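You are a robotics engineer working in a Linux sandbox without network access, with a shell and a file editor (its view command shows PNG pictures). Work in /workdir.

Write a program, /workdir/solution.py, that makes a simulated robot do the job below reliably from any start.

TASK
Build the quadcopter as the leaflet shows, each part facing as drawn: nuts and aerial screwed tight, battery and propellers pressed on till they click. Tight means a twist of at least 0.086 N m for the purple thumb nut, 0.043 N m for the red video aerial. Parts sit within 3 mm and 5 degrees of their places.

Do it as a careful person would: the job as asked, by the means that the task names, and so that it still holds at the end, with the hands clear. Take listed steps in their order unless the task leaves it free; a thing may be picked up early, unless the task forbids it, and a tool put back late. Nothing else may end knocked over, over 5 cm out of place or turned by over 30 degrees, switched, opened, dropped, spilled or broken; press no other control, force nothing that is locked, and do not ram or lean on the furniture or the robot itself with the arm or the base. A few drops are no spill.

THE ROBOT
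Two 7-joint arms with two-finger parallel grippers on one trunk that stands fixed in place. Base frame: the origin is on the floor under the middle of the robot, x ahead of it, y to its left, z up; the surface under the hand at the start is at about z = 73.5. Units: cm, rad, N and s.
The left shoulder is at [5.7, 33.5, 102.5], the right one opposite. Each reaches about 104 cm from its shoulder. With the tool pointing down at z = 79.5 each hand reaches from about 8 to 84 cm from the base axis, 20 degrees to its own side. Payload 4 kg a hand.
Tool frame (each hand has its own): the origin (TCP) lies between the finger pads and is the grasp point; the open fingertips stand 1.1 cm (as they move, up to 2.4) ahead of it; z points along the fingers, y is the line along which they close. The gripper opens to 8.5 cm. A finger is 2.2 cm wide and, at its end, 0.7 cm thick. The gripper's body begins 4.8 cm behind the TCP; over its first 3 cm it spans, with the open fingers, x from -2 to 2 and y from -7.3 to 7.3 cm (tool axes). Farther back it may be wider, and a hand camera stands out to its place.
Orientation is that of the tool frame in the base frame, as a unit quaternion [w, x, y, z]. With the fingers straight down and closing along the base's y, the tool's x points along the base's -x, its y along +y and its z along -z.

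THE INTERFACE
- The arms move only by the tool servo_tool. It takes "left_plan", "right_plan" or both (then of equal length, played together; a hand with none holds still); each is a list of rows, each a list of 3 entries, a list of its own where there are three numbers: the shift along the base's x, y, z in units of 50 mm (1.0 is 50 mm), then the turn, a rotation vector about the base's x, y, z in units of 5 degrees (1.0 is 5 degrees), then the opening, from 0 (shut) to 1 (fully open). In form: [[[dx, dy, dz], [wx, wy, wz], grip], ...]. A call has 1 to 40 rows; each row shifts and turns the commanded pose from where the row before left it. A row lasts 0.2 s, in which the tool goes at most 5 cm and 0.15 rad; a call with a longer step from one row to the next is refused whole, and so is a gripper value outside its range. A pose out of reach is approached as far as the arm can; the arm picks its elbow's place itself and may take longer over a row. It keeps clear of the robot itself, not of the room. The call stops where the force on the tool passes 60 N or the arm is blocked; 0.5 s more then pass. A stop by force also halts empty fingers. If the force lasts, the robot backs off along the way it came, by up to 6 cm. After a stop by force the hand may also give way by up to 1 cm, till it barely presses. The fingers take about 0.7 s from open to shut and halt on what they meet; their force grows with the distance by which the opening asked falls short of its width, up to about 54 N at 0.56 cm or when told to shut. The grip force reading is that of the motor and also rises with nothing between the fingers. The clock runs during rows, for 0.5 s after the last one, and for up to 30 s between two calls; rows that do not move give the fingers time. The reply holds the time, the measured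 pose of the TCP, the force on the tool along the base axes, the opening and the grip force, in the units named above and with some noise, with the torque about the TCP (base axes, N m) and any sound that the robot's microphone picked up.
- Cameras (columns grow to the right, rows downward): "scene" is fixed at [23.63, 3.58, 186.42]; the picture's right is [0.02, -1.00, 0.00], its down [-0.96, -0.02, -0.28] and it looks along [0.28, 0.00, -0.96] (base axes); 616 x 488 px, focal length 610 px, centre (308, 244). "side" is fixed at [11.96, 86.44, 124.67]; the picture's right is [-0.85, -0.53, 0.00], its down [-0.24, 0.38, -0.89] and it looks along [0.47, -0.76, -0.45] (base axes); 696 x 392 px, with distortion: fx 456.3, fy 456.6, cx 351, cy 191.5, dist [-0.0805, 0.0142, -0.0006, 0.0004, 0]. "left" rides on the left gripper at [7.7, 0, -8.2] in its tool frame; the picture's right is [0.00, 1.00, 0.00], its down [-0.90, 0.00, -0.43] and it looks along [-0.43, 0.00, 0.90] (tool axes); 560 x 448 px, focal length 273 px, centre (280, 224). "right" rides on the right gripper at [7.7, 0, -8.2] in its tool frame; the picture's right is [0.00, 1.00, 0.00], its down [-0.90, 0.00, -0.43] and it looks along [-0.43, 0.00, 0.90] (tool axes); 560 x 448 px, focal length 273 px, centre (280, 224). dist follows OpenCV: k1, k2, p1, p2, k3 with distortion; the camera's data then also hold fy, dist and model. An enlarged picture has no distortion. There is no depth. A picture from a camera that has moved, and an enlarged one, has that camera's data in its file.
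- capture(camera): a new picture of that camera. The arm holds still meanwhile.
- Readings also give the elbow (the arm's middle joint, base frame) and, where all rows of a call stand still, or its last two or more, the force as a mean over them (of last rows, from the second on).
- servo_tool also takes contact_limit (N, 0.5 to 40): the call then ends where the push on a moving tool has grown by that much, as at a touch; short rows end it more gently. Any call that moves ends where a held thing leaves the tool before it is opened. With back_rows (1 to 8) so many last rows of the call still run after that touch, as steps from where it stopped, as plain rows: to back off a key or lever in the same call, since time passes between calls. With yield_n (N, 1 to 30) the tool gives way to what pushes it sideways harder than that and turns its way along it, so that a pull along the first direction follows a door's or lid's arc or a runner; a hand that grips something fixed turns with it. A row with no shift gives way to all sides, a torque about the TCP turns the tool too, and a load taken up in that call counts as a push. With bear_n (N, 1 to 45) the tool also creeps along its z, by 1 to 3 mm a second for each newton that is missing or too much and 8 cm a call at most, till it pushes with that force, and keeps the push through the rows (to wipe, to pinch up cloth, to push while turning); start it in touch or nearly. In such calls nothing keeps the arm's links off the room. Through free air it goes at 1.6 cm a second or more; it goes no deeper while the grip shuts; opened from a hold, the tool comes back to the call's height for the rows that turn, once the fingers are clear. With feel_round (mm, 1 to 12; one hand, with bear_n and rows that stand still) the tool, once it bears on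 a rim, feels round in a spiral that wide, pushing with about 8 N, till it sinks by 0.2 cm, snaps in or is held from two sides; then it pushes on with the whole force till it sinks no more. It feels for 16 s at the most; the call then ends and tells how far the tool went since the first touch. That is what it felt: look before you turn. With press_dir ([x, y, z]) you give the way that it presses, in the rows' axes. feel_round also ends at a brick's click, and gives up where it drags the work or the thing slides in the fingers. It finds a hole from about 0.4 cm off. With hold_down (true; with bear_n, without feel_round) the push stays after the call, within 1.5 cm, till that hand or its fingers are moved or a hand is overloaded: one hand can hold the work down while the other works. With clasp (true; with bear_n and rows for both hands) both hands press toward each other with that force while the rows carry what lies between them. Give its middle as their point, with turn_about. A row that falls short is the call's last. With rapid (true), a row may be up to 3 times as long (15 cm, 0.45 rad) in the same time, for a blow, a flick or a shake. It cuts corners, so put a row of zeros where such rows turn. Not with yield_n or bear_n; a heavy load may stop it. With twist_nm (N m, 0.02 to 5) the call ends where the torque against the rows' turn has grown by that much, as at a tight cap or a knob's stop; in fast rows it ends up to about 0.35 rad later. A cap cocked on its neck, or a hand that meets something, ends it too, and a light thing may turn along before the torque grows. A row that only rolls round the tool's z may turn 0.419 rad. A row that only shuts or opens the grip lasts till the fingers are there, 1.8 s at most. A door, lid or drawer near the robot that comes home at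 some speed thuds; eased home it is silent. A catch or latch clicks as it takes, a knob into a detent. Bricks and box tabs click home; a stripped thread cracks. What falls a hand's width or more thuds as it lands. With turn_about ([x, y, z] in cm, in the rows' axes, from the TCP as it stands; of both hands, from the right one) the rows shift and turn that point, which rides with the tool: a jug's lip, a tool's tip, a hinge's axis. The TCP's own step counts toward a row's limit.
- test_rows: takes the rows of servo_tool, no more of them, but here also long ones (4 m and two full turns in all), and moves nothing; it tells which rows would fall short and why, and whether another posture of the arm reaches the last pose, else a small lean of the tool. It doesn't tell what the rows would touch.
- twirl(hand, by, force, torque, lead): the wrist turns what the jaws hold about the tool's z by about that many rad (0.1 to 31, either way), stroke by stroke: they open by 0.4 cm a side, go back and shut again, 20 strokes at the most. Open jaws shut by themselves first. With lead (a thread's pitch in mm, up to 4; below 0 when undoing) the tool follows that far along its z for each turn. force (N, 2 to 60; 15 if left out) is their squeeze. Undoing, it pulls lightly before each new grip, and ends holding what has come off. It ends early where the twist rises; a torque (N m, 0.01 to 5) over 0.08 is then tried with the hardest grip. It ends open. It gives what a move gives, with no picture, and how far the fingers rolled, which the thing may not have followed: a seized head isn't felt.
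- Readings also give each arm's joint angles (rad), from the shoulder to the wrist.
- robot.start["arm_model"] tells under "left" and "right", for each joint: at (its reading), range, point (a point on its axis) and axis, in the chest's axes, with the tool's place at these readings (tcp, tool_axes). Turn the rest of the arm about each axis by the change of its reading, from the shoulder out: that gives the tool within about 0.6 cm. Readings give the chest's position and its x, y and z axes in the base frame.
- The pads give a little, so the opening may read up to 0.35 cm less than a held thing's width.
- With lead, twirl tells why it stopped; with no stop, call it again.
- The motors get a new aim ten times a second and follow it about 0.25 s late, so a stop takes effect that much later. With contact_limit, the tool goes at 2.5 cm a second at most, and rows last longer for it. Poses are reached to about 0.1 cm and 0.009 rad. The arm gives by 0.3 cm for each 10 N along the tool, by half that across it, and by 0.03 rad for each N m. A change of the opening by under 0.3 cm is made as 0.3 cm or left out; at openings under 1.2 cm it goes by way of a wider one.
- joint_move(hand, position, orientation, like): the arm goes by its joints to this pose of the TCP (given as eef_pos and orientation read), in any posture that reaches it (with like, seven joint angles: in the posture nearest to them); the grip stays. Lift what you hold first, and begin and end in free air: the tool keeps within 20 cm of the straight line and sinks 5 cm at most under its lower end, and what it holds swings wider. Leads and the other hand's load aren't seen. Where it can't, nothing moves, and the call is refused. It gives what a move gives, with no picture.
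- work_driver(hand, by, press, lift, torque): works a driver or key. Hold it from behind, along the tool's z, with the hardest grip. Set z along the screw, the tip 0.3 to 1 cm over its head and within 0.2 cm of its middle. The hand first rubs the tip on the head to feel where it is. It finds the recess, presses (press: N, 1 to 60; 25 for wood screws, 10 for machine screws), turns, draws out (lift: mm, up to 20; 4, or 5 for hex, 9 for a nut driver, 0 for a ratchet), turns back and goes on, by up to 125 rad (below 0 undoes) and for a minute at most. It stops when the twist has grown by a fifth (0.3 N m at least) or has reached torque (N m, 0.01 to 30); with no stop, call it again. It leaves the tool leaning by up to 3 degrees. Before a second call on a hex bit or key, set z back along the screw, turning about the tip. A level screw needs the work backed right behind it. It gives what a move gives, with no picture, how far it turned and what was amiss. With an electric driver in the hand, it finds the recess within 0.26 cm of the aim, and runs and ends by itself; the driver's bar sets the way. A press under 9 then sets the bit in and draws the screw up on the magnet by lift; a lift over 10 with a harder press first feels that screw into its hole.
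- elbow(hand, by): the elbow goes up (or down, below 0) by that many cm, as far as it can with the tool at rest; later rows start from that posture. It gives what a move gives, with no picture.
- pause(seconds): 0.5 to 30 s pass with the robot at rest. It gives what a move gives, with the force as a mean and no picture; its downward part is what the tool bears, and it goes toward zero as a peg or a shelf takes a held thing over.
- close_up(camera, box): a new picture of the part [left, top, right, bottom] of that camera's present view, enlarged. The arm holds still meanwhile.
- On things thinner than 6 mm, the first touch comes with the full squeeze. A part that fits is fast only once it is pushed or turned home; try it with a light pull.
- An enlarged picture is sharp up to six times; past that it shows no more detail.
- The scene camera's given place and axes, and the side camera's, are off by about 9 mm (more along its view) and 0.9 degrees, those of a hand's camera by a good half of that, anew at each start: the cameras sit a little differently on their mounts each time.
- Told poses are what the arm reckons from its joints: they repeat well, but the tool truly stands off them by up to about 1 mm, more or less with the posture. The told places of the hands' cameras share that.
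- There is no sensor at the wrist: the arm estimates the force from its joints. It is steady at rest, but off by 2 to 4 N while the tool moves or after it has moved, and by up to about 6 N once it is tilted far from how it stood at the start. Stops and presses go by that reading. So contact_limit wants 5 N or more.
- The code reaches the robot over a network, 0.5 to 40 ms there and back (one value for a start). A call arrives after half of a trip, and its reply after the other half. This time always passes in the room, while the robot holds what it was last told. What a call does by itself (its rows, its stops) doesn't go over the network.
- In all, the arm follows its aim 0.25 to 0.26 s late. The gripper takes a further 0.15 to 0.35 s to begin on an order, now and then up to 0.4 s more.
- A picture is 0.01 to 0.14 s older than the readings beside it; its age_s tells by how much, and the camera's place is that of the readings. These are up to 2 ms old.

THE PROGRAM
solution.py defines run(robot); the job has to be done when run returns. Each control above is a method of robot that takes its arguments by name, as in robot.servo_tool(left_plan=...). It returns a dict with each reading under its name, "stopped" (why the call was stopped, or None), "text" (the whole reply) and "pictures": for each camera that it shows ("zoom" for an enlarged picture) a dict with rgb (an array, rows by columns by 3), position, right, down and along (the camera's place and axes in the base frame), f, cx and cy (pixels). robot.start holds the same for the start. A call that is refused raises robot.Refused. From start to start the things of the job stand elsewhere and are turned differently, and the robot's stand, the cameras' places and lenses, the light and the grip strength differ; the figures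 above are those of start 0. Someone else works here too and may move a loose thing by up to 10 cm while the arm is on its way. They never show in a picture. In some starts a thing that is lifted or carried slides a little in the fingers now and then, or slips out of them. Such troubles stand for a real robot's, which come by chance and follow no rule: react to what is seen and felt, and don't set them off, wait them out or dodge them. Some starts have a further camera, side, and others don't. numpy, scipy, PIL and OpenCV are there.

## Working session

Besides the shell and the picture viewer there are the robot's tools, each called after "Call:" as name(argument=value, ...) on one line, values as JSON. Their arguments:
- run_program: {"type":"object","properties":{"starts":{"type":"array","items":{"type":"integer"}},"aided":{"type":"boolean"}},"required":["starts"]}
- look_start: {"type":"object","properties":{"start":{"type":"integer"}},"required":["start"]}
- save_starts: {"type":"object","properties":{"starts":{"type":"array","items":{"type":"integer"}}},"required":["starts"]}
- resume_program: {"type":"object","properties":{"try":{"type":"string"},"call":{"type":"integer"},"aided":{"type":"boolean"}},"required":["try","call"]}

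Start 0 reads:
time: 0.0
left_eef_pos: [50.74, 27.19, 102.32]
left_orientation: [0.001, -0.001, 1.0, -0.001]
left_contact_force: [0.0, 0.0, 0.0]
left_wrist_torque: [0.0, 0.0, 0.0]
left_grip_width: 8.51
left_finger_force: 0.0
left_joint angles: [-0.497, 0.553, -1.033, 1.464, 0.476, 1.391, 2.587]
left_elbow: [24.69, 44.11, 138.63]
right_eef_pos: [43.38, -15.41, 105.22]
right_orientation: [0.002, 0.003, 1.0, 0.0]
right_contact_force: [0.0, 0.0, 0.0]
right_wrist_torque: [0.0, 0.0, 0.0]
right_grip_width: 8.51
right_finger_force: 0.1
right_joint angles: [-0.103, 0.344, -0.759, 1.522, 0.241, 1.37, 2.463]
right_elbow: [19.58, -35.11, 142.21]
chest position: [0.01, -0.0, 102.49]
chest axes: [[1.0, -0.0004, 0.0], [0.0004, 1.0, 0.0], [0.0, 0.0, 1.0]]
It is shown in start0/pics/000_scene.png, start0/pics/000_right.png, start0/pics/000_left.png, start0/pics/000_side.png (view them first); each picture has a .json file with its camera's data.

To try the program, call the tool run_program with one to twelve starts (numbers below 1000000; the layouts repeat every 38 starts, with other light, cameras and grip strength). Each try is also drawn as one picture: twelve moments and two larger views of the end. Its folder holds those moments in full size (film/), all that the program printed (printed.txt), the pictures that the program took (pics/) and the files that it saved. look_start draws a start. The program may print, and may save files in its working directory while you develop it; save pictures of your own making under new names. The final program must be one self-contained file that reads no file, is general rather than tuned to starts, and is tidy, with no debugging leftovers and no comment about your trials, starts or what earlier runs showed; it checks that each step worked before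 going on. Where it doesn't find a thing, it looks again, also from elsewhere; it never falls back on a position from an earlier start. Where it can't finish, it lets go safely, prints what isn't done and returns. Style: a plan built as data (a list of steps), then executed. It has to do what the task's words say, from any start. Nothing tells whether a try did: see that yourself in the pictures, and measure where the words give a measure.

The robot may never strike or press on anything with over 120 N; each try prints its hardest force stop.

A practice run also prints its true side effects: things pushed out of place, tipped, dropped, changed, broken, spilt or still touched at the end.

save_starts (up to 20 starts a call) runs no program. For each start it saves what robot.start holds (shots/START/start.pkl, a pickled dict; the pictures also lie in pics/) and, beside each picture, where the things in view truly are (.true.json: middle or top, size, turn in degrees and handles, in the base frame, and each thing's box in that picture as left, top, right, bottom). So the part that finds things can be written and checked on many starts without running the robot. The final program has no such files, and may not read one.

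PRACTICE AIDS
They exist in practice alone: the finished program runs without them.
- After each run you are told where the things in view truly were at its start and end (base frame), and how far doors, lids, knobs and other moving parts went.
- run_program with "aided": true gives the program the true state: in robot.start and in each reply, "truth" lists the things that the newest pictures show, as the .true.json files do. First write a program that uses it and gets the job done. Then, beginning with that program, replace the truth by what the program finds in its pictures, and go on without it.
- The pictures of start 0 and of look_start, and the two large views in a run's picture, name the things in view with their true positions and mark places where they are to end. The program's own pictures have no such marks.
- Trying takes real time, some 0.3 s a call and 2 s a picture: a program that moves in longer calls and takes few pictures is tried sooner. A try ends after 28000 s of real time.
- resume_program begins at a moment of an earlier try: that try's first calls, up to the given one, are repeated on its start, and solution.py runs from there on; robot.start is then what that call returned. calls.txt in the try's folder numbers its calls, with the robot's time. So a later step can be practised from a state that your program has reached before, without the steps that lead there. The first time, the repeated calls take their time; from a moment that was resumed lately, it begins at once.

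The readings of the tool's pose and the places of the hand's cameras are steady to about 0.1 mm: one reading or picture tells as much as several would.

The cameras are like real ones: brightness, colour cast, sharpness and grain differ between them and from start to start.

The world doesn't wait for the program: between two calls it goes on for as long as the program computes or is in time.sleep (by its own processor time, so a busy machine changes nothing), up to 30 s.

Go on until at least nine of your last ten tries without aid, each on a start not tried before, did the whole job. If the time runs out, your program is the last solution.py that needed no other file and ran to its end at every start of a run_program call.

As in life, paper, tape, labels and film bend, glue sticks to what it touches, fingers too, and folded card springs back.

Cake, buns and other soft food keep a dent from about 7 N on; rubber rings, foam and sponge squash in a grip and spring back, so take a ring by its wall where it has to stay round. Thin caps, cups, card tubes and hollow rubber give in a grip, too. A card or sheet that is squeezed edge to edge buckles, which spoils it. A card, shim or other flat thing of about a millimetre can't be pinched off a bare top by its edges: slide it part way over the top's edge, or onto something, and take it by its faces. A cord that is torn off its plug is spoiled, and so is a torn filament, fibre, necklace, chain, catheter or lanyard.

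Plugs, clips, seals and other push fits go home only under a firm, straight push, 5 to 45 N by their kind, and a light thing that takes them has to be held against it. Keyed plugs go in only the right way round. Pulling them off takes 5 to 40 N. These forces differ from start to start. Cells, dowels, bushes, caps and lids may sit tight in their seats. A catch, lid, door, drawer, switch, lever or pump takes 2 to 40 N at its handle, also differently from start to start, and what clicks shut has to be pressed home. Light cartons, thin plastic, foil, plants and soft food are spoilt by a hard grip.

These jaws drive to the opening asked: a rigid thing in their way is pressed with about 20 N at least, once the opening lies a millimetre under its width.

```bash
cd /workdir; ls -laR . | head -60; nproc; free -g; python3 -c "import numpy, scipy, cv2, PIL; print(numpy.__version__, scipy.__version__, cv2.__version__, PIL.__version__)"; python3 --version; pip list 2>/dev/null
```

```text
.:
total 16
drwxr-xr-x  4 agent agent 4096 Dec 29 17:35 .
drwxr-xr-x 22 root  root  4096 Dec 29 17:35 ..
drwxr-xr-x  2 agent agent 4096 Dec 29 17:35 pics
drwxr-xr-x  3 agent agent 4096 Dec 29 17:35 start0

./pics:
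total 8
drwxr-xr-x 2 agent agent 4096 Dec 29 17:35 .
drwxr-xr-x 4 agent agent 4096 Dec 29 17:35 ..

./start0:
total 12
drwxr-xr-x 3 agent agent 4096 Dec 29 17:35 .
drwxr-xr-x 4 agent agent 4096 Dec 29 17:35 ..
drwxr-xr-x 2 agent agent 4096 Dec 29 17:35 pics

./start0/pics:
total 1596
drwxr-xr-x 2 agent agent   4096 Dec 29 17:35 .
drwxr-xr-x 3 agent agent   4096 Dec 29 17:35 ..
-rw-r--r-- 1 agent agent    195 Jan  1  1970 000_left.json
-rw-r--r-- 1 agent agent 367184 Jan  1  1970 000_left.png
-rw-r--r-- 1 agent agent    196 Jan  1  1970 000_right.json
-rw-r--r-- 1 agent agent 320552 Jan  1  1970 000_right.png
-rw-r--r-- 1 agent agent    195 Jan  1  1970 000_scene.json
-rw-r--r-- 1 agent agent 456294 Jan  1  1970 000_scene.png
-rw-r--r-- 1 agent agent    275 Jan  1  1970 000_side.json
-rw-r--r-- 1 agent agent 457039 Jan  1  1970 000_side.png
2
               total        used        free      shared  buff/cache   available
Mem:               3           0           3           0           0           3
Swap:              0           0           0
2.3.5 1.16.1 4.12.0 12.3.0
Python 3.13.15
```

View /workdir/start0/pics/000_scene.png

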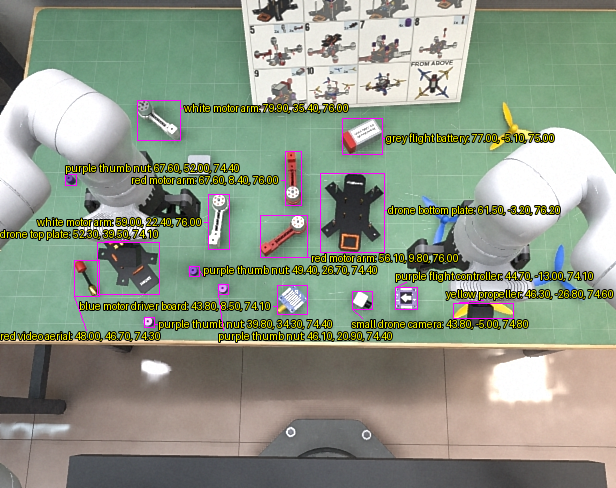

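View /workdir/start0/pics/000_right.png

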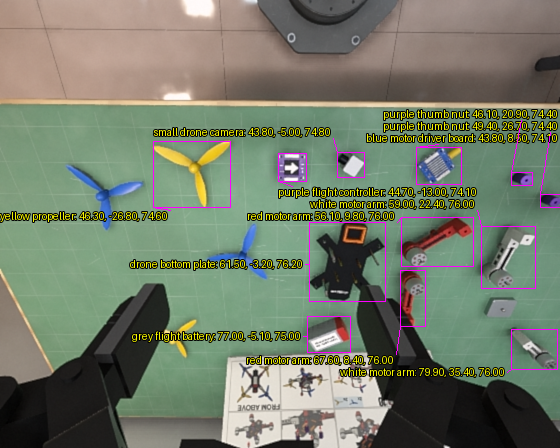

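View /workdir/start0/pics/000_left.png

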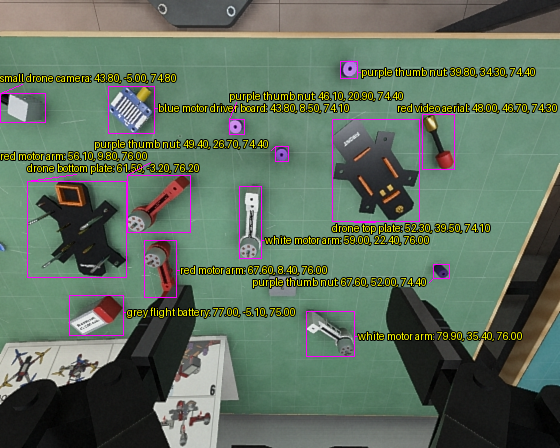

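View /workdir/start0/pics/000_side.png

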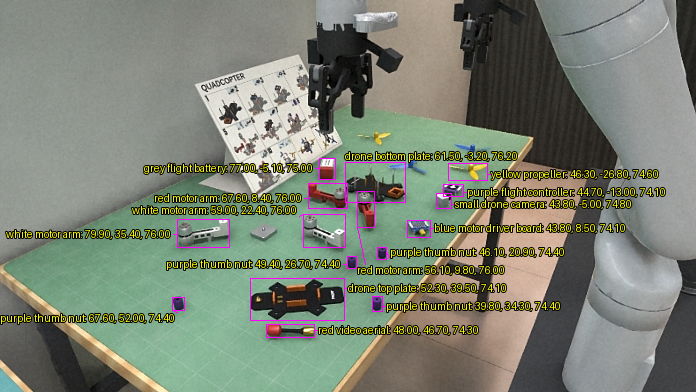

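Call:
save_starts(starts=[0,1,2,3,4,5,6,7,8,9,10,11,12,13,14,15,16,17,18,19])

```text
shots/0: start.pkl, pics/000_scene.true.json, pics/000_right.true.json, pics/000_left.true.json, pics/000_side.true.json
shots/1: start.pkl, pics/000_scene.true.json, pics/000_right.true.json, pics/000_left.true.json, pics/000_side.true.json
shots/2: start.pkl, pics/000_scene.true.json, pics/000_right.true.json, pics/000_left.true.json, pics/000_side.true.json
shots/3: start.pkl, pics/000_scene.true.json, pics/000_right.true.json, pics/000_left.true.json, pics/000_side.true.json
shots/4: start.pkl, pics/000_scene.true.json, pics/000_right.true.json, pics/000_left.true.json, pics/000_side.true.json
shots/5: start.pkl, pics/000_scene.true.json, pics/000_right.true.json, pics/000_left.true.json, pics/000_side.true.json
shots/6: start.pkl, pics/000_scene.true.json, pics/000_right.true.json, pics/000_left.true.json, pics/000_side.true.json
shots/7: start.pkl, pics/000_scene.true.json, pics/000_right.true.json, pics/000_left.true.json, pics/000_side.true.json
shots/8: start.pkl, pics/000_scene.true.json, pics/000_right.true.json, pics/000_left.true.json, pics/000_side.true.json
shots/9: start.pkl, pics/000_scene.true.json, pics/000_right.true.json, pics/000_left.true.json, pics/000_side.true.json
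shots/10: start.pkl, pics/000_scene.true.json, pics/000_right.true.json, pics/000_left.true.json, pics/000_side.true.json
shots/11: start.pkl, pics/000_scene.true.json, pics/000_right.true.json, pics/000_left.true.json, pics/000_side.true.json
shots/12: start.pkl, pics/000_scene.true.json, pics/000_right.true.json, pics/000_left.true.json, pics/000_side.true.json
shots/13: start.pkl, pics/000_scene.true.json, pics/000_right.true.json, pics/000_left.true.json, pics/000_side.true.json
shots/14: start.pkl, pics/000_scene.true.json, pics/000_right.true.json, pics/000_left.true.json, pics/000_side.true.json
shots/15: start.pkl, pics/000_scene.true.json, pics/000_right.true.json, pics/000_left.true.json, pics/000_side.true.json
shots/16: start.pkl, pics/000_scene.true.json, pics/000_right.true.json, pics/000_left.true.json, pics/000_side.true.json
shots/17: start.pkl, pics/000_scene.true.json, pics/000_right.true.json, pics/000_left.true.json, pics/000_side.true.json
shots/18: start.pkl, pics/000_scene.true.json, pics/000_right.true.json, pics/000_left.true.json, pics/000_side.true.json
shots/19: start.pkl, pics/000_scene.true.json, pics/000_right.true.json, pics/000_left.true.json, pics/000_side.true.json
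```

```bash
cd /workdir; cat start0/pics/*.json; ls -R shots | head -40
```

```text
{"position": [42.97, 27.24, 110.38], "right": [-0.0006, 1.0, -0.0013], "down": [0.9021, 0.0012, 0.4315], "along": [0.4315, -0.0009, -0.9021], "f": 272.6, "cx": 280.0, "cy": 224.0, "age_s": 0.073}{"position": [35.64, -15.46, 113.33], "right": [0.0056, 1.0, -0.0011], "down": [0.9015, -0.0046, 0.4327], "along": [0.4327, -0.0034, -0.9016], "f": 272.6, "cx": 280.0, "cy": 224.0, "age_s": 0.086}{"position": [23.63, 3.58, 186.42], "right": [0.0167, -0.9999, 0.0], "down": [-0.9602, -0.0161, -0.2788], "along": [0.2787, 0.0047, -0.9604], "f": 609.9, "cx": 308.0, "cy": 244.0, "age_s": 0.078}{"position": [11.96, 86.44, 124.67], "right": [-0.8491, -0.5282, 0.0], "down": [-0.2369, 0.3808, -0.8938], "along": [0.4721, -0.759, -0.4485], "f": 456.3, "cx": 351.0, "cy": 191.5, "fy": 456.6, "dist": [-0.0805, 0.0142, -0.0006, 0.0004, 0], "model": "radial", "age_s": 0.074}shots:
0
1
10
11
12
13
14
15
16
17
18
19
2
3
4
5
6
7
8
9

shots/0:
pics
start.pkl

shots/0/pics:
000_left.json
000_left.png
000_left.true.json
000_right.json
000_right.png
000_right.true.json
000_scene.json
000_scene.png
000_scene.true.json
000_side.json
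000_side.png
000_side.true.json
```

```bash
cd /workdir; cat shots/0/pics/000_scene.true.json; echo; python3 -c "
import pickle
d=pickle.load(open('shots/0/start.pkl','rb'))
for k,v in d.items():
    if k=='pictures':
        for c,p in v.items(): print(c,{a:(b.shape if hasattr(b,'shape') and a=='rgb' else b) for a,b in p.items()})
    else: print(k,':',v)
"
```

```text
{"time_s": 0.0, "things": [{"name": "drone bottom plate", "centre": [61.5, -3.2, 76.2], "size": [11.6, 15.7, 5.4], "yaw": -95.0, "tilt": 0, "foot_top_z": [73.5, 78.9], "box": [320, 173, 384, 252]}, {"name": "blue motor driver board", "centre": [43.8, 8.5, 74.1], "size": [3.9, 5.5, 1.2], "yaw": 43.0, "tilt": 0, "foot_top_z": [73.5, 74.7], "box": [277, 285, 307, 314]}, {"name": "purple flight controller", "centre": [44.7, -13.0, 74.1], "size": [3.9, 3.9, 1.2], "yaw": 179.0, "tilt": 0, "foot_top_z": [73.5, 74.7], "box": [395, 287, 417, 309]}, {"name": "small drone camera", "centre": [43.8, -5.0, 74.8], "size": [2.4, 3.2, 2.6], "yaw": -30.0, "tilt": 0, "foot_top_z": [73.5, 76.1], "box": [352, 291, 372, 309]}, {"name": "drone top plate", "centre": [52.3, 39.5, 74.1], "size": [9.6, 15.7, 1.3], "yaw": -50.0, "tilt": 0, "foot_top_z": [73.5, 74.8], "box": [97, 242, 159, 294]}, {"name": "red motor arm", "centre": [56.1, 9.8, 76.0], "size": [10.1, 3.2, 5.0], "yaw": -51.0, "tilt": 0, "foot_top_z": [73.5, 78.5], "box": [260, 215, 307, 257]}, {"name": "red motor arm", "centre": [67.6, 8.4, 76.0], "size": [10.1, 3.2, 5.0], "yaw": -177.0, "tilt": 0, "foot_top_z": [73.5, 78.5], "box": [285, 151, 301, 205]}, {"name": "white motor arm", "centre": [79.9, 35.4, 76.0], "size": [10.1, 3.2, 5.0], "yaw": 51.0, "tilt": 0, "foot_top_z": [73.5, 78.5], "box": [137, 100, 180, 140]}, {"name": "white motor arm", "centre": [59.0, 22.4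, 76.0], "size": [10.1, 3.2, 5.0], "yaw": -5.0, "tilt": 0, "foot_top_z": [73.5, 78.5], "box": [208, 194, 229, 249]}, {"name": "purple thumb nut", "centre": [39.8, 34.3, 74.4], "size": [1.6, 1.6, 1.8], "yaw": -135.0, "tilt": 0, "foot_top_z": [73.5, 75.3], "box": [144, 317, 154, 327]}, {"name": "purple thumb nut", "centre": [49.4, 26.7, 74.4], "size": [1.6, 1.6, 1.8], "yaw": -142.0, "tilt": 0, "foot_top_z": [73.5, 75.3], "box": [189, 266, 199, 276]}, {"name": "purple thumb nut", "centre": [67.6, 52.0, 74.4], "size": [1.6, 1.6, 1.8], "yaw": -59.0, "tilt": 0, "foot_top_z": [73.5, 75.3], "box": [65, 174, 76, 185]}, {"name": "purple thumb nut", "centre": [46.1, 20.9, 74.4], "size": [1.6, 1.6, 1.8], "yaw": -92.0, "tilt": 0, "foot_top_z": [73.5, 75.3], "box": [218, 284, 228, 294]}, {"name": "red video aerial", "centre": [48.0, 46.7, 74.3], "size": [1.8, 1.8, 7.2], "yaw": -57.0, "tilt": 87, "foot_top_z": [73.0, 75.7], "box": [74, 260, 99, 296]}, {"name": "grey flight battery", "centre": [77.0, -5.1, 75.0], "size": [3.5, 7.2, 3.1], "yaw": 29.0, "tilt": 0, "foot_top_z": [73.5, 76.6], "box": [342, 118, 382, 154]}, {"name": "yellow propeller", "centre": [46.3, -26.8, 74.6], "size": [9.6, 11.1, 2.2], "yaw": 5.0, "tilt": 0, "foot_top_z": [73.5, 75.7], "box": [453, 303, 513, 318]}]}
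stopped : None
text : time: 0.0
left_eef_pos: [50.74, 27.19, 102.32]
left_orientation: [0.001, -0.001, 1.0, -0.001]
left_contact_force: [0.0, 0.0, 0.0]
left_wrist_torque: [0.0, 0.0, 0.0]
left_grip_width: 8.51
left_finger_force: 0.0
left_joint angles: [-0.497, 0.553, -1.033, 1.464, 0.476, 1.391, 2.587]
left_elbow: [24.69, 44.11, 138.63]
right_eef_pos: [43.38, -15.41, 105.22]
right_orientation: [0.002, 0.003, 1.0, 0.0]
right_contact_force: [0.0, 0.0, 0.0]
right_wrist_torque: [0.0, 0.0, 0.0]
right_grip_width: 8.51
right_finger_force: 0.1
right_joint angles: [-0.103, 0.344, -0.759, 1.522, 0.241, 1.37, 2.463]
right_elbow: [19.58, -35.11, 142.21]
chest position: [0.01, -0.0, 102.49]
chest axes: [[1.0, -0.0004, 0.0], [0.0004, 1.0, 0.0], [0.0, 0.0, 1.0]]
time : 0.0
left_eef_pos : [50.74, 27.19, 102.32]
left_orientation : [0.001, -0.001, 1.0, -0.001]
left_contact_force : [0.0, 0.0, 0.0]
left_wrist_torque : [0.0, 0.0, 0.0]
left_grip_width : 8.51
left_finger_force : 0.0
left_joint angles : [-0.497, 0.553, -1.033, 1.464, 0.476, 1.391, 2.587]
left_elbow : [24.69, 44.11, 138.63]
right_eef_pos : [43.38, -15.41, 105.22]
right_orientation : [0.002, 0.003, 1.0, 0.0]
right_contact_force : [0.0, 0.0, 0.0]
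right_wrist_torque : [0.0, 0.0, 0.0]
right_grip_width : 8.51
right_finger_force : 0.1
right_joint angles : [-0.103, 0.344, -0.759, 1.522, 0.241, 1.37, 2.463]
right_elbow : [19.58, -35.11, 142.21]
chest position : [0.01, -0.0, 102.49]
chest axes : [[1.0, -0.0004, 0.0], [0.0004, 1.0, 0.0], [0.0, 0.0, 1.0]]
scene {'position': array([ 23.63,   3.58, 186.42]), 'right': array([ 0.0167, -0.9999,  0.    ]), 'down': array([-0.9602, -0.0161, -0.2788]), 'along': array([ 0.2787,  0.0047, -0.9604]), 'f': 609.9, 'cx': 308.0, 'cy': 244.0, 'age_s': 0.078, 'rgb': (488, 616, 3)}
right {'position': array([ 35.64, -15.46, 113.33]), 'right': array([ 0.0056,  1.    , -0.0011]), 'down': array([ 0.9015, -0.0046,  0.4327]), 'along': array([ 0.4327, -0.0034, -0.9016]), 'f': 272.6, 'cx': 280.0, 'cy': 224.0, 'age_s': 0.086, 'rgb': (448, 560, 3)}
left {'position': array([ 42.97,  27.24, 110.38]), 'right': array([-6.0e-04,  1.0e+00, -1.3e-03]), 'down': array([0.9021, 0.0012, 0.4315]), 'along': array([ 4.315e-01, -9.000e-04, -9.021e-01]), 'f': 272.6, 'cx': 280.0, 'cy': 224.0, 'age_s': 0.073, 'rgb': (448, 560, 3)}
side {'position': array([ 11.96,  86.44, 124.67]), 'right': array([-0.8491, -0.5282,  0.    ]), 'down': array([-0.2369,  0.3808, -0.8938]), 'along': array([ 0.4721, -0.759 , -0.4485]), 'f': 456.3, 'cx': 351.0, 'cy': 191.5, 'fy': 456.6, 'dist': array([-0.0805,  0.0142, -0.0006,  0.0004,  0.    ]), 'model': 'radial', 'age_s': 0.074, 'rgb': (392, 696, 3)}
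arm_model : {'left': {'at': [-0.4969, 0.55362, -1.03341, 1.46416, 0.47682, 1.39085, 2.58605], 'range': [[-3.05433, 3.05433], [-2.19911, 2.19911], [-3.05433, 3.05433], [0.03491, 2.53073], [-3.05433, 3.05433], [-2.04204, 2.04204], [-3.05433, 3.05433]], 'point': [[6.0, 33.0, -12.84], [5.74, 33.47, 0.0], [15.16, 39.31, 17.89], [24.63, 44.07, 36.08], [41.83, 32.77, 32.68], [50.68, 27.27, 30.8], [50.7, 27.24, 14.06]], 'axis': [[0.0, 0.0, -1.0], [-0.4767, 0.8791, 0.0], [0.4622, 0.2507, 0.8506], [0.3984, 0.7983, -0.4517], [0.837, -0.5178, -0.177], [0.5261, 0.8504, -0.0001], [0.0016, -0.001, -1.0]], 'slides': [False, False, False, False, False, False, False], 'tcp': [50.72, 27.22, -0.15], 'tool_axes': [[-1.0, -0.0014, -0.0016], [-0.0014, 1.0, -0.001], [0.0016, -0.001, -1.0]]}, 'right': {'at': [-0.10315, 0.34348, -0.75904, 1.52193, 0.24086, 1.36956, 2.46266], 'range': [[-3.05433, 3.05433], [-2.19911, 2.19911], [-3.05433, 3.05433], [0.03491, 2.53073], [-3.05433, 3.05433], [-2.04204, 2.04204], [-3.05433, 3.05433]], 'point': [[6.0, -33.0, -12.84], [5.94, -33.53, 0.0], [12.93, -34.9, 19.81], [19.61, -35.13, 39.77], [35.21, -21.87, 35.79], [43.31, -15.38, 33.69], [43.35, -15.37, 16.95]], 'axis': [[0.0, 0.0, 1.0], [0.103, 0.9947, 0.0], [-0.3349, 0.0347, -0.9416], [-0.5698, 0.7884, 0.2317], [-0.7659, -0.6117, 0.198], [-0.6244, 0.7811, -0.0022], [-0.0029, 0.0005, 1.0]], 'slides': [False, False, False, False, False, False, False], 'tcp': [43.39, -15.38, 2.74], 'tool_axes': [[-1.0, 0.0046, -0.0029], [0.0047, 1.0, -0.0005], [0.0029, -0.0005, -1.0]]}}
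```

Call:
save_starts(starts=[20,21,22,23,24,25,26,27])

```text
shots/20: start.pkl, pics/000_scene.true.json, pics/000_right.true.json, pics/000_left.true.json, pics/000_side.true.json
shots/21: start.pkl, pics/000_scene.true.json, pics/000_right.true.json, pics/000_left.true.json, pics/000_side.true.json
shots/22: start.pkl, pics/000_scene.true.json, pics/000_right.true.json, pics/000_left.true.json, pics/000_side.true.json
shots/23: start.pkl, pics/000_scene.true.json, pics/000_right.true.json, pics/000_left.true.json, pics/000_side.true.json
shots/24: start.pkl, pics/000_scene.true.json, pics/000_right.true.json, pics/000_left.true.json, pics/000_side.true.json
shots/25: start.pkl, pics/000_scene.true.json, pics/000_right.true.json, pics/000_left.true.json, pics/000_side.true.json
shots/26: start.pkl, pics/000_scene.true.json, pics/000_right.true.json, pics/000_left.true.json, pics/000_side.true.json
shots/27: start.pkl, pics/000_scene.true.json, pics/000_right.true.json, pics/000_left.true.json, pics/000_side.true.json
```

```bash
cd /workdir; mkdir -p dev; cat > dev/montage.py <<'E'
import sys
from PIL import Image, ImageDraw
def montage(paths, out, cols=3, w=None, labels=None):
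    ims=[Image.open(p).convert('RGB') if isinstance(p,str) else Image.fromarray(p) for p in paths]
    if w: ims=[i.resize((w,int(i.height*w/i.width)),Image.LANCZOS) for i in ims]
    W=max(i.width for i in ims);H=max(i.height for i in ims)
    rows=(len(ims)+cols-1)//cols
    M=Image.new('RGB',(W*cols,H*rows))
    d=ImageDraw.Draw(M)
    for k,i in enumerate(ims):
        M.paste(i,((k%cols)*W,(k//cols)*H))
        t=labels[k] if labels else (paths[k][-34:] if isinstance(paths[k],str) else str(k))
        d.text(((k%cols)*W+3,(k//cols)*H+3),t,fill=(255,255,0),stroke_width=1,stroke_fill=(0,0,0))
    M.save(out)
if __name__=='__main__':
    out=sys.argv[1];cols=int(sys.argv[2]);w=int(sys.argv[3]) or None
    montage(sys.argv[4:],out,cols,w)
E
python3 dev/montage.py dev/m.png 3 0 shots/{1,2,3,4,5,6,7,8,9}/pics/000_scene.png
cat > solution.py <<'E'
import numpy as np
def run(robot):
    r=robot.close_up(camera="scene", box=[235,0,480,115])
    print(r["text"]); print({k:(v.shape if hasattr(v,'shape') and k=='rgb' else v) for k,v in r["pictures"]["zoom"].items()})
    r=robot.close_up(camera="side", box=[190,50,350,200])
    print({k:(v.shape if hasattr(v,'shape') and k=='rgb' else v) for k,v in r["pictures"]["zoom"].items()})
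    r=robot.close_up(camera="scene", box=[300,165,400,260])
    r=robot.close_up(camera="left", box=[20,175,135,285])
    r=robot.close_up(camera="left", box=[325,110,460,225])
    r=robot.close_up(camera="left", box=[100,80,160,140])
    r=robot.close_up(camera="right", box=[270,140,375,195])
    print({k:(v.shape if hasattr(v,'shape') and k=='rgb' else v) for k,v in r["pictures"]["zoom"].items()})
    r=robot.servo_tool(left_plan=[[[0,0,0.2],[0,0,0],1]])
    print(r["text"], r.keys(), r.get("pictures",{}).keys())
    print([a for a in dir(robot)])
E
```

```text
(no output)
```

View /workdir/dev/m.png

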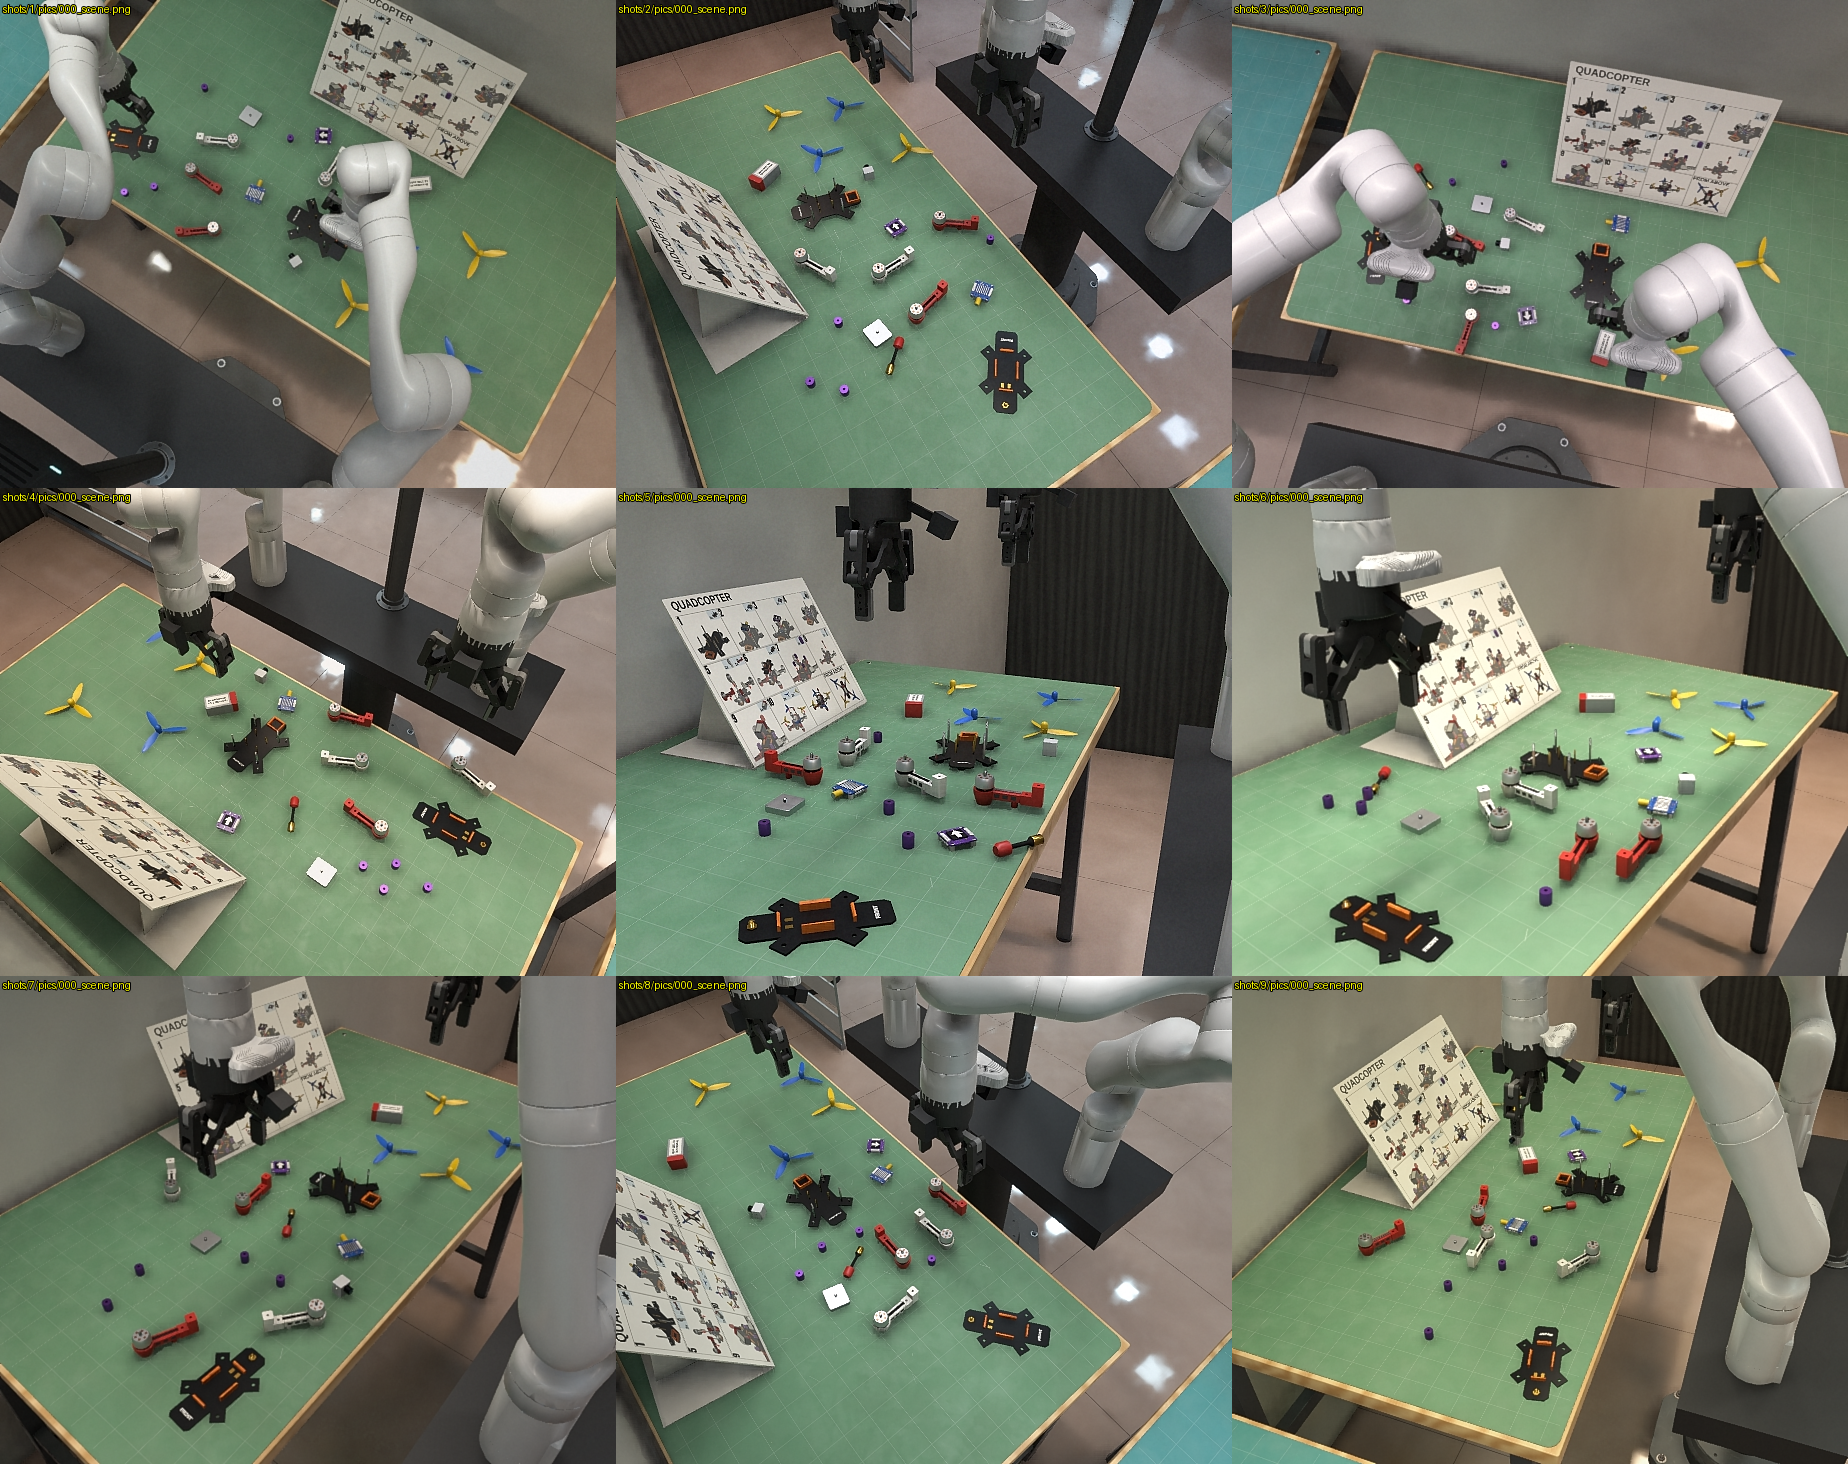

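Call:
run_program(starts=[0], aided=true)

```text
start 0: the program ran to its end; ended at 1 s after 8 calls; force stops 0; side effects: none; picture: runs/003_start0/film.png
truly, at the start (base frame, cm): drone bottom plate middle [61.5, -3.2, 76.2], turned -95.0 degrees; blue motor driver board middle [43.8, 8.5, 74.1], turned 43.0 degrees; purple flight controller middle [44.7, -13.0, 74.1], turned 179.0 degrees; small drone camera middle [43.8, -5.0, 74.8], turned -30.0 degrees; drone top plate middle [52.3, 39.5, 74.1], turned -50.0 degrees; red motor arm middle [56.1, 9.8, 76.0], turned -51.0 degrees; red motor arm middle [67.6, 8.4, 76.0], turned -177.0 degrees; white motor arm middle [79.9, 35.4, 76.0], turned 51.0 degrees; white motor arm middle [59.0, 22.4, 76.0], turned -5.0 degrees; purple thumb nut middle [39.8, 34.3, 74.4], turned -135.0 degrees; purple thumb nut middle [49.4, 26.7, 74.4], turned -142.0 degrees; purple thumb nut middle [67.6, 52.0, 74.4], turned -59.0 degrees; purple thumb nut middle [46.1, 20.9, 74.4], turned -92.0 degrees; red video aerial middle [48.0, 46.7, 74.3], turned -57.0 degrees; grey flight battery middle [77.0, -5.1, 75.0], turned 29.0 degrees; yellow propeller middle [46.3, -26.8, 74.6], turned 5.0 degrees
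truly, at the end (base frame, cm): drone bottom plate middle [61.5, -3.2, 76.2], turned -95.0 degrees; blue motor driver board middle [43.8, 8.5, 74.1], turned 43.0 degrees; purple flight controller middle [44.7, -13.0, 74.1], turned 179.0 degrees; small drone camera middle [43.8, -5.0, 74.8], turned -30.0 degrees; drone top plate middle [52.3, 39.5, 74.1], turned -50.0 degrees; red motor arm middle [56.1, 9.8, 76.0], turned -51.0 degrees; red motor arm middle [67.6, 8.4, 76.0], turned -177.0 degrees; white motor arm middle [79.9, 35.4, 76.0], turned 51.0 degrees; white motor arm middle [59.0, 22.4, 76.0], turned -5.0 degrees; purple thumb nut middle [39.8, 34.3, 74.4], turned -135.0 degrees; purple thumb nut middle [49.4, 26.7, 74.4], turned -142.0 degrees; purple thumb nut middle [67.6, 52.0, 74.4], turned -59.0 degrees; purple thumb nut middle [46.1, 20.9, 74.4], turned -92.0 degrees; red video aerial middle [48.0, 46.7, 74.3], turned -57.0 degrees; grey flight battery middle [77.0, -5.1, 75.0], turned 29.0 degrees; yellow propeller middle [46.3, -26.8, 74.6], turned 5.0 degrees
 own
{'position': array([ 23.63,   3.58, 186.42]), 'right': array([ 0.0167, -0.9999,  0.    ]), 'down': array([-0.9602, -0.0161, -0.2788]), 'along': array([ 0.2787,  0.0047, -0.9604]), 'f': 1533.4, 'cx': 183.5, 'cy': 613.5, 'age_s': 0.092, 'rgb': (488, 616, 3)}
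{'position': array([ 11.96,  86.44, 124.67]), 'right': array([-0.8491, -0.5282,  0.    ]), 'down': array([-0.2369,  0.3808, -0.8938]), 'along': array([ 0.4721, -0.759 , -0.4485]), 'f': 1165.6, 'cx': 558.5, 'cy': 367.3, 'age_s': 0.071, 'rgb': (390, 696, 3)}
{'position': array([ 35.66, -15.45, 113.32]), 'right': array([ 0.0054,  1.    , -0.0012]), 'down': array([ 0.9016, -0.0044,  0.4326]), 'along': array([ 0.4326, -0.0034, -0.9016]), 'f': 1453.9, 'cx': 53.3, 'cy': 525.3, 'age_s': 0.077, 'rgb': (448, 560, 3)}
time: 1.1
left_eef_pos: [50.71, 27.23, 103.36]
left_orientation: [0.001, -0.001, 1.0, -0.001]
left_contact_force: [0.7, -0.8, -2.6]
left_wrist_torque: [0.2, 0.02, 0.04]
left_grip_width: 8.51
left_finger_force: 0.1
left_joint angles: [-0.497, 0.545, -1.038, 1.44, 0.469, 1.417, 2.595]
left_elbow: [24.4, 43.88, 138.71]
right_eef_pos: [43.38, -15.42, 105.22]
right_orientation: [0.002, 0.003, 1.0, 0.0]
right_contact_force: [0.1, 0.1, 0.0]
right_wrist_torque: [-0.03, 0.02, 0.0]
right_grip_width: 8.51
right_finger_force: 0.0
right_joint angles: [-0.103, 0.344, -0.759, 1.522, 0.241, 1.37, 2.463]
right_elbow: [19.61, -35.11, 142.3]
left joints allow a turn about the tool's z of: [1.047, -6.283]
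chest position: [0.01, -0.0, 102.49]
chest axes: [[1.0, 0.0, 0.0], [0.0, 1.0, 0.0], [0.0, 0.0, 1.0]] dict_keys(['stopped', 'text', 'time', 'left_eef_pos', 'left_orientation', 'left_contact_force', 'left_wrist_torque', 'left_grip_width', 'left_finger_force', 'left_joint angles', 'left_elbow', 'right_eef_pos', 'right_orientation', 'right_contact_force', 'right_wrist_torque', 'right_grip_width', 'right_finger_force', 'right_joint angles', 'right_elbow', "left joints allow a turn about the tool's z of", 'chest position', 'chest axes', 'truth', 'pictures']) dict_keys([])
['Refused', '__class__', '__delattr__', '__dict__', '__dir__', '__doc__', '__eq__', '__firstlineno__', '__format__', '__ge__', '__getattr__', '__getattribute__', '__getstate__', '__gt__', '__hash__', '__init__', '__init_subclass__', '__le__', '__lt__', '__module__', '__ne__', '__new__', '__reduce__', '__reduce_ex__', '__repr__', '__setattr__', '__sizeof__', '__static_attributes__', '__str__', '__subclasshook__', '__weakref__', '_answer', '_n', 'start']
```

```bash
cd /workdir; ls -R runs/003_start0; cat runs/003_start0/calls.txt; head -c 1500 runs/003_start0/printed.txt; python3 dev/montage.py dev/m.png 3 0 runs/003_start0/pics/00[1-7]*.png
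```

```text
runs/003_start0:
calls.txt
film
film.png
pics
printed.txt
solution.py

runs/003_start0/film:
00_0s.png
01_0s.png
02_0s.png
03_0s.png
04_0s.png
05_0s.png
06_1s.png
07_1s.png
08_1s.png
09_1s.png
10_1s.png
11_1s.png

runs/003_start0/pics:
000_left.json
000_left.png
000_right.json
000_right.png
000_scene.json
000_scene.png
000_side.json
000_side.png
001_zoom.json
001_zoom.png
002_zoom.json
002_zoom.png
003_zoom.json
003_zoom.png
004_zoom.json
004_zoom.png
005_zoom.json
005_zoom.png
006_zoom.json
006_zoom.png
007_zoom.json
007_zoom.png
1 0.1 s close_up
2 0.1 s close_up
3 0.2 s close_up
4 0.2 s close_up
5 0.3 s close_up
6 0.3 s close_up
7 0.4 s close_up
8 1.1 s servo_tool
2.51 times; it has an f, cx and cy of its own
{'position': array([ 23.63,   3.58, 186.42]), 'right': array([ 0.0167, -0.9999,  0.    ]), 'down': array([-0.9602, -0.0161, -0.2788]), 'along': array([ 0.2787,  0.0047, -0.9604]), 'f': 1533.4, 'cx': 183.5, 'cy': 613.5, 'age_s': 0.092, 'rgb': (488, 616, 3)}
{'position': array([ 11.96,  86.44, 124.67]), 'right': array([-0.8491, -0.5282,  0.    ]), 'down': array([-0.2369,  0.3808, -0.8938]), 'along': array([ 0.4721, -0.759 , -0.4485]), 'f': 1165.6, 'cx': 558.5, 'cy': 367.3, 'age_s': 0.071, 'rgb': (390, 696, 3)}
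{'position': array([ 35.66, -15.45, 113.32]), 'right': array([ 0.0054,  1.    , -0.0012]), 'down': array([ 0.9016, -0.0044,  0.4326]), 'along': array([ 0.4326, -0.0034, -0.9016]), 'f': 1453.9, 'cx': 53.3, 'cy': 525.3, 'age_s': 0.077, 'rgb': (448, 560, 3)}
time: 1.1
left_eef_pos: [50.71, 27.23, 103.36]
left_orientation: [0.001, -0.001, 1.0, -0.001]
left_contact_force: [0.7, -0.8, -2.6]
left_wrist_torque: [0.2, 0.02, 0.04]
left_grip_width: 8.51
left_finger_force: 0.1
left_joint angles: [-0.497, 0.545, -1.038, 1.44, 0.469, 1.417, 2.595]
left_elbow: [24.4, 43.88, 138.71]
right_eef_pos: [43.38, -15.42, 105.22]
right_orientation: [0.002, 0.003, 1.0, 0.0]
right_contact_force: [0.1, 0.1, 0.0]
right_wrist_torque: [-0.03, 0.02, 0.0]
right_grip_width: 8.51
right_finger_force: 0.0
right_joint angles: [-0.103, 0.344, -0.759, 1.522, 0.241, 1.37, 2.463]
right_elbow: [19.61, -35.11, 142.3]
left joints allow a turn about the tool's z of: [1.04
```

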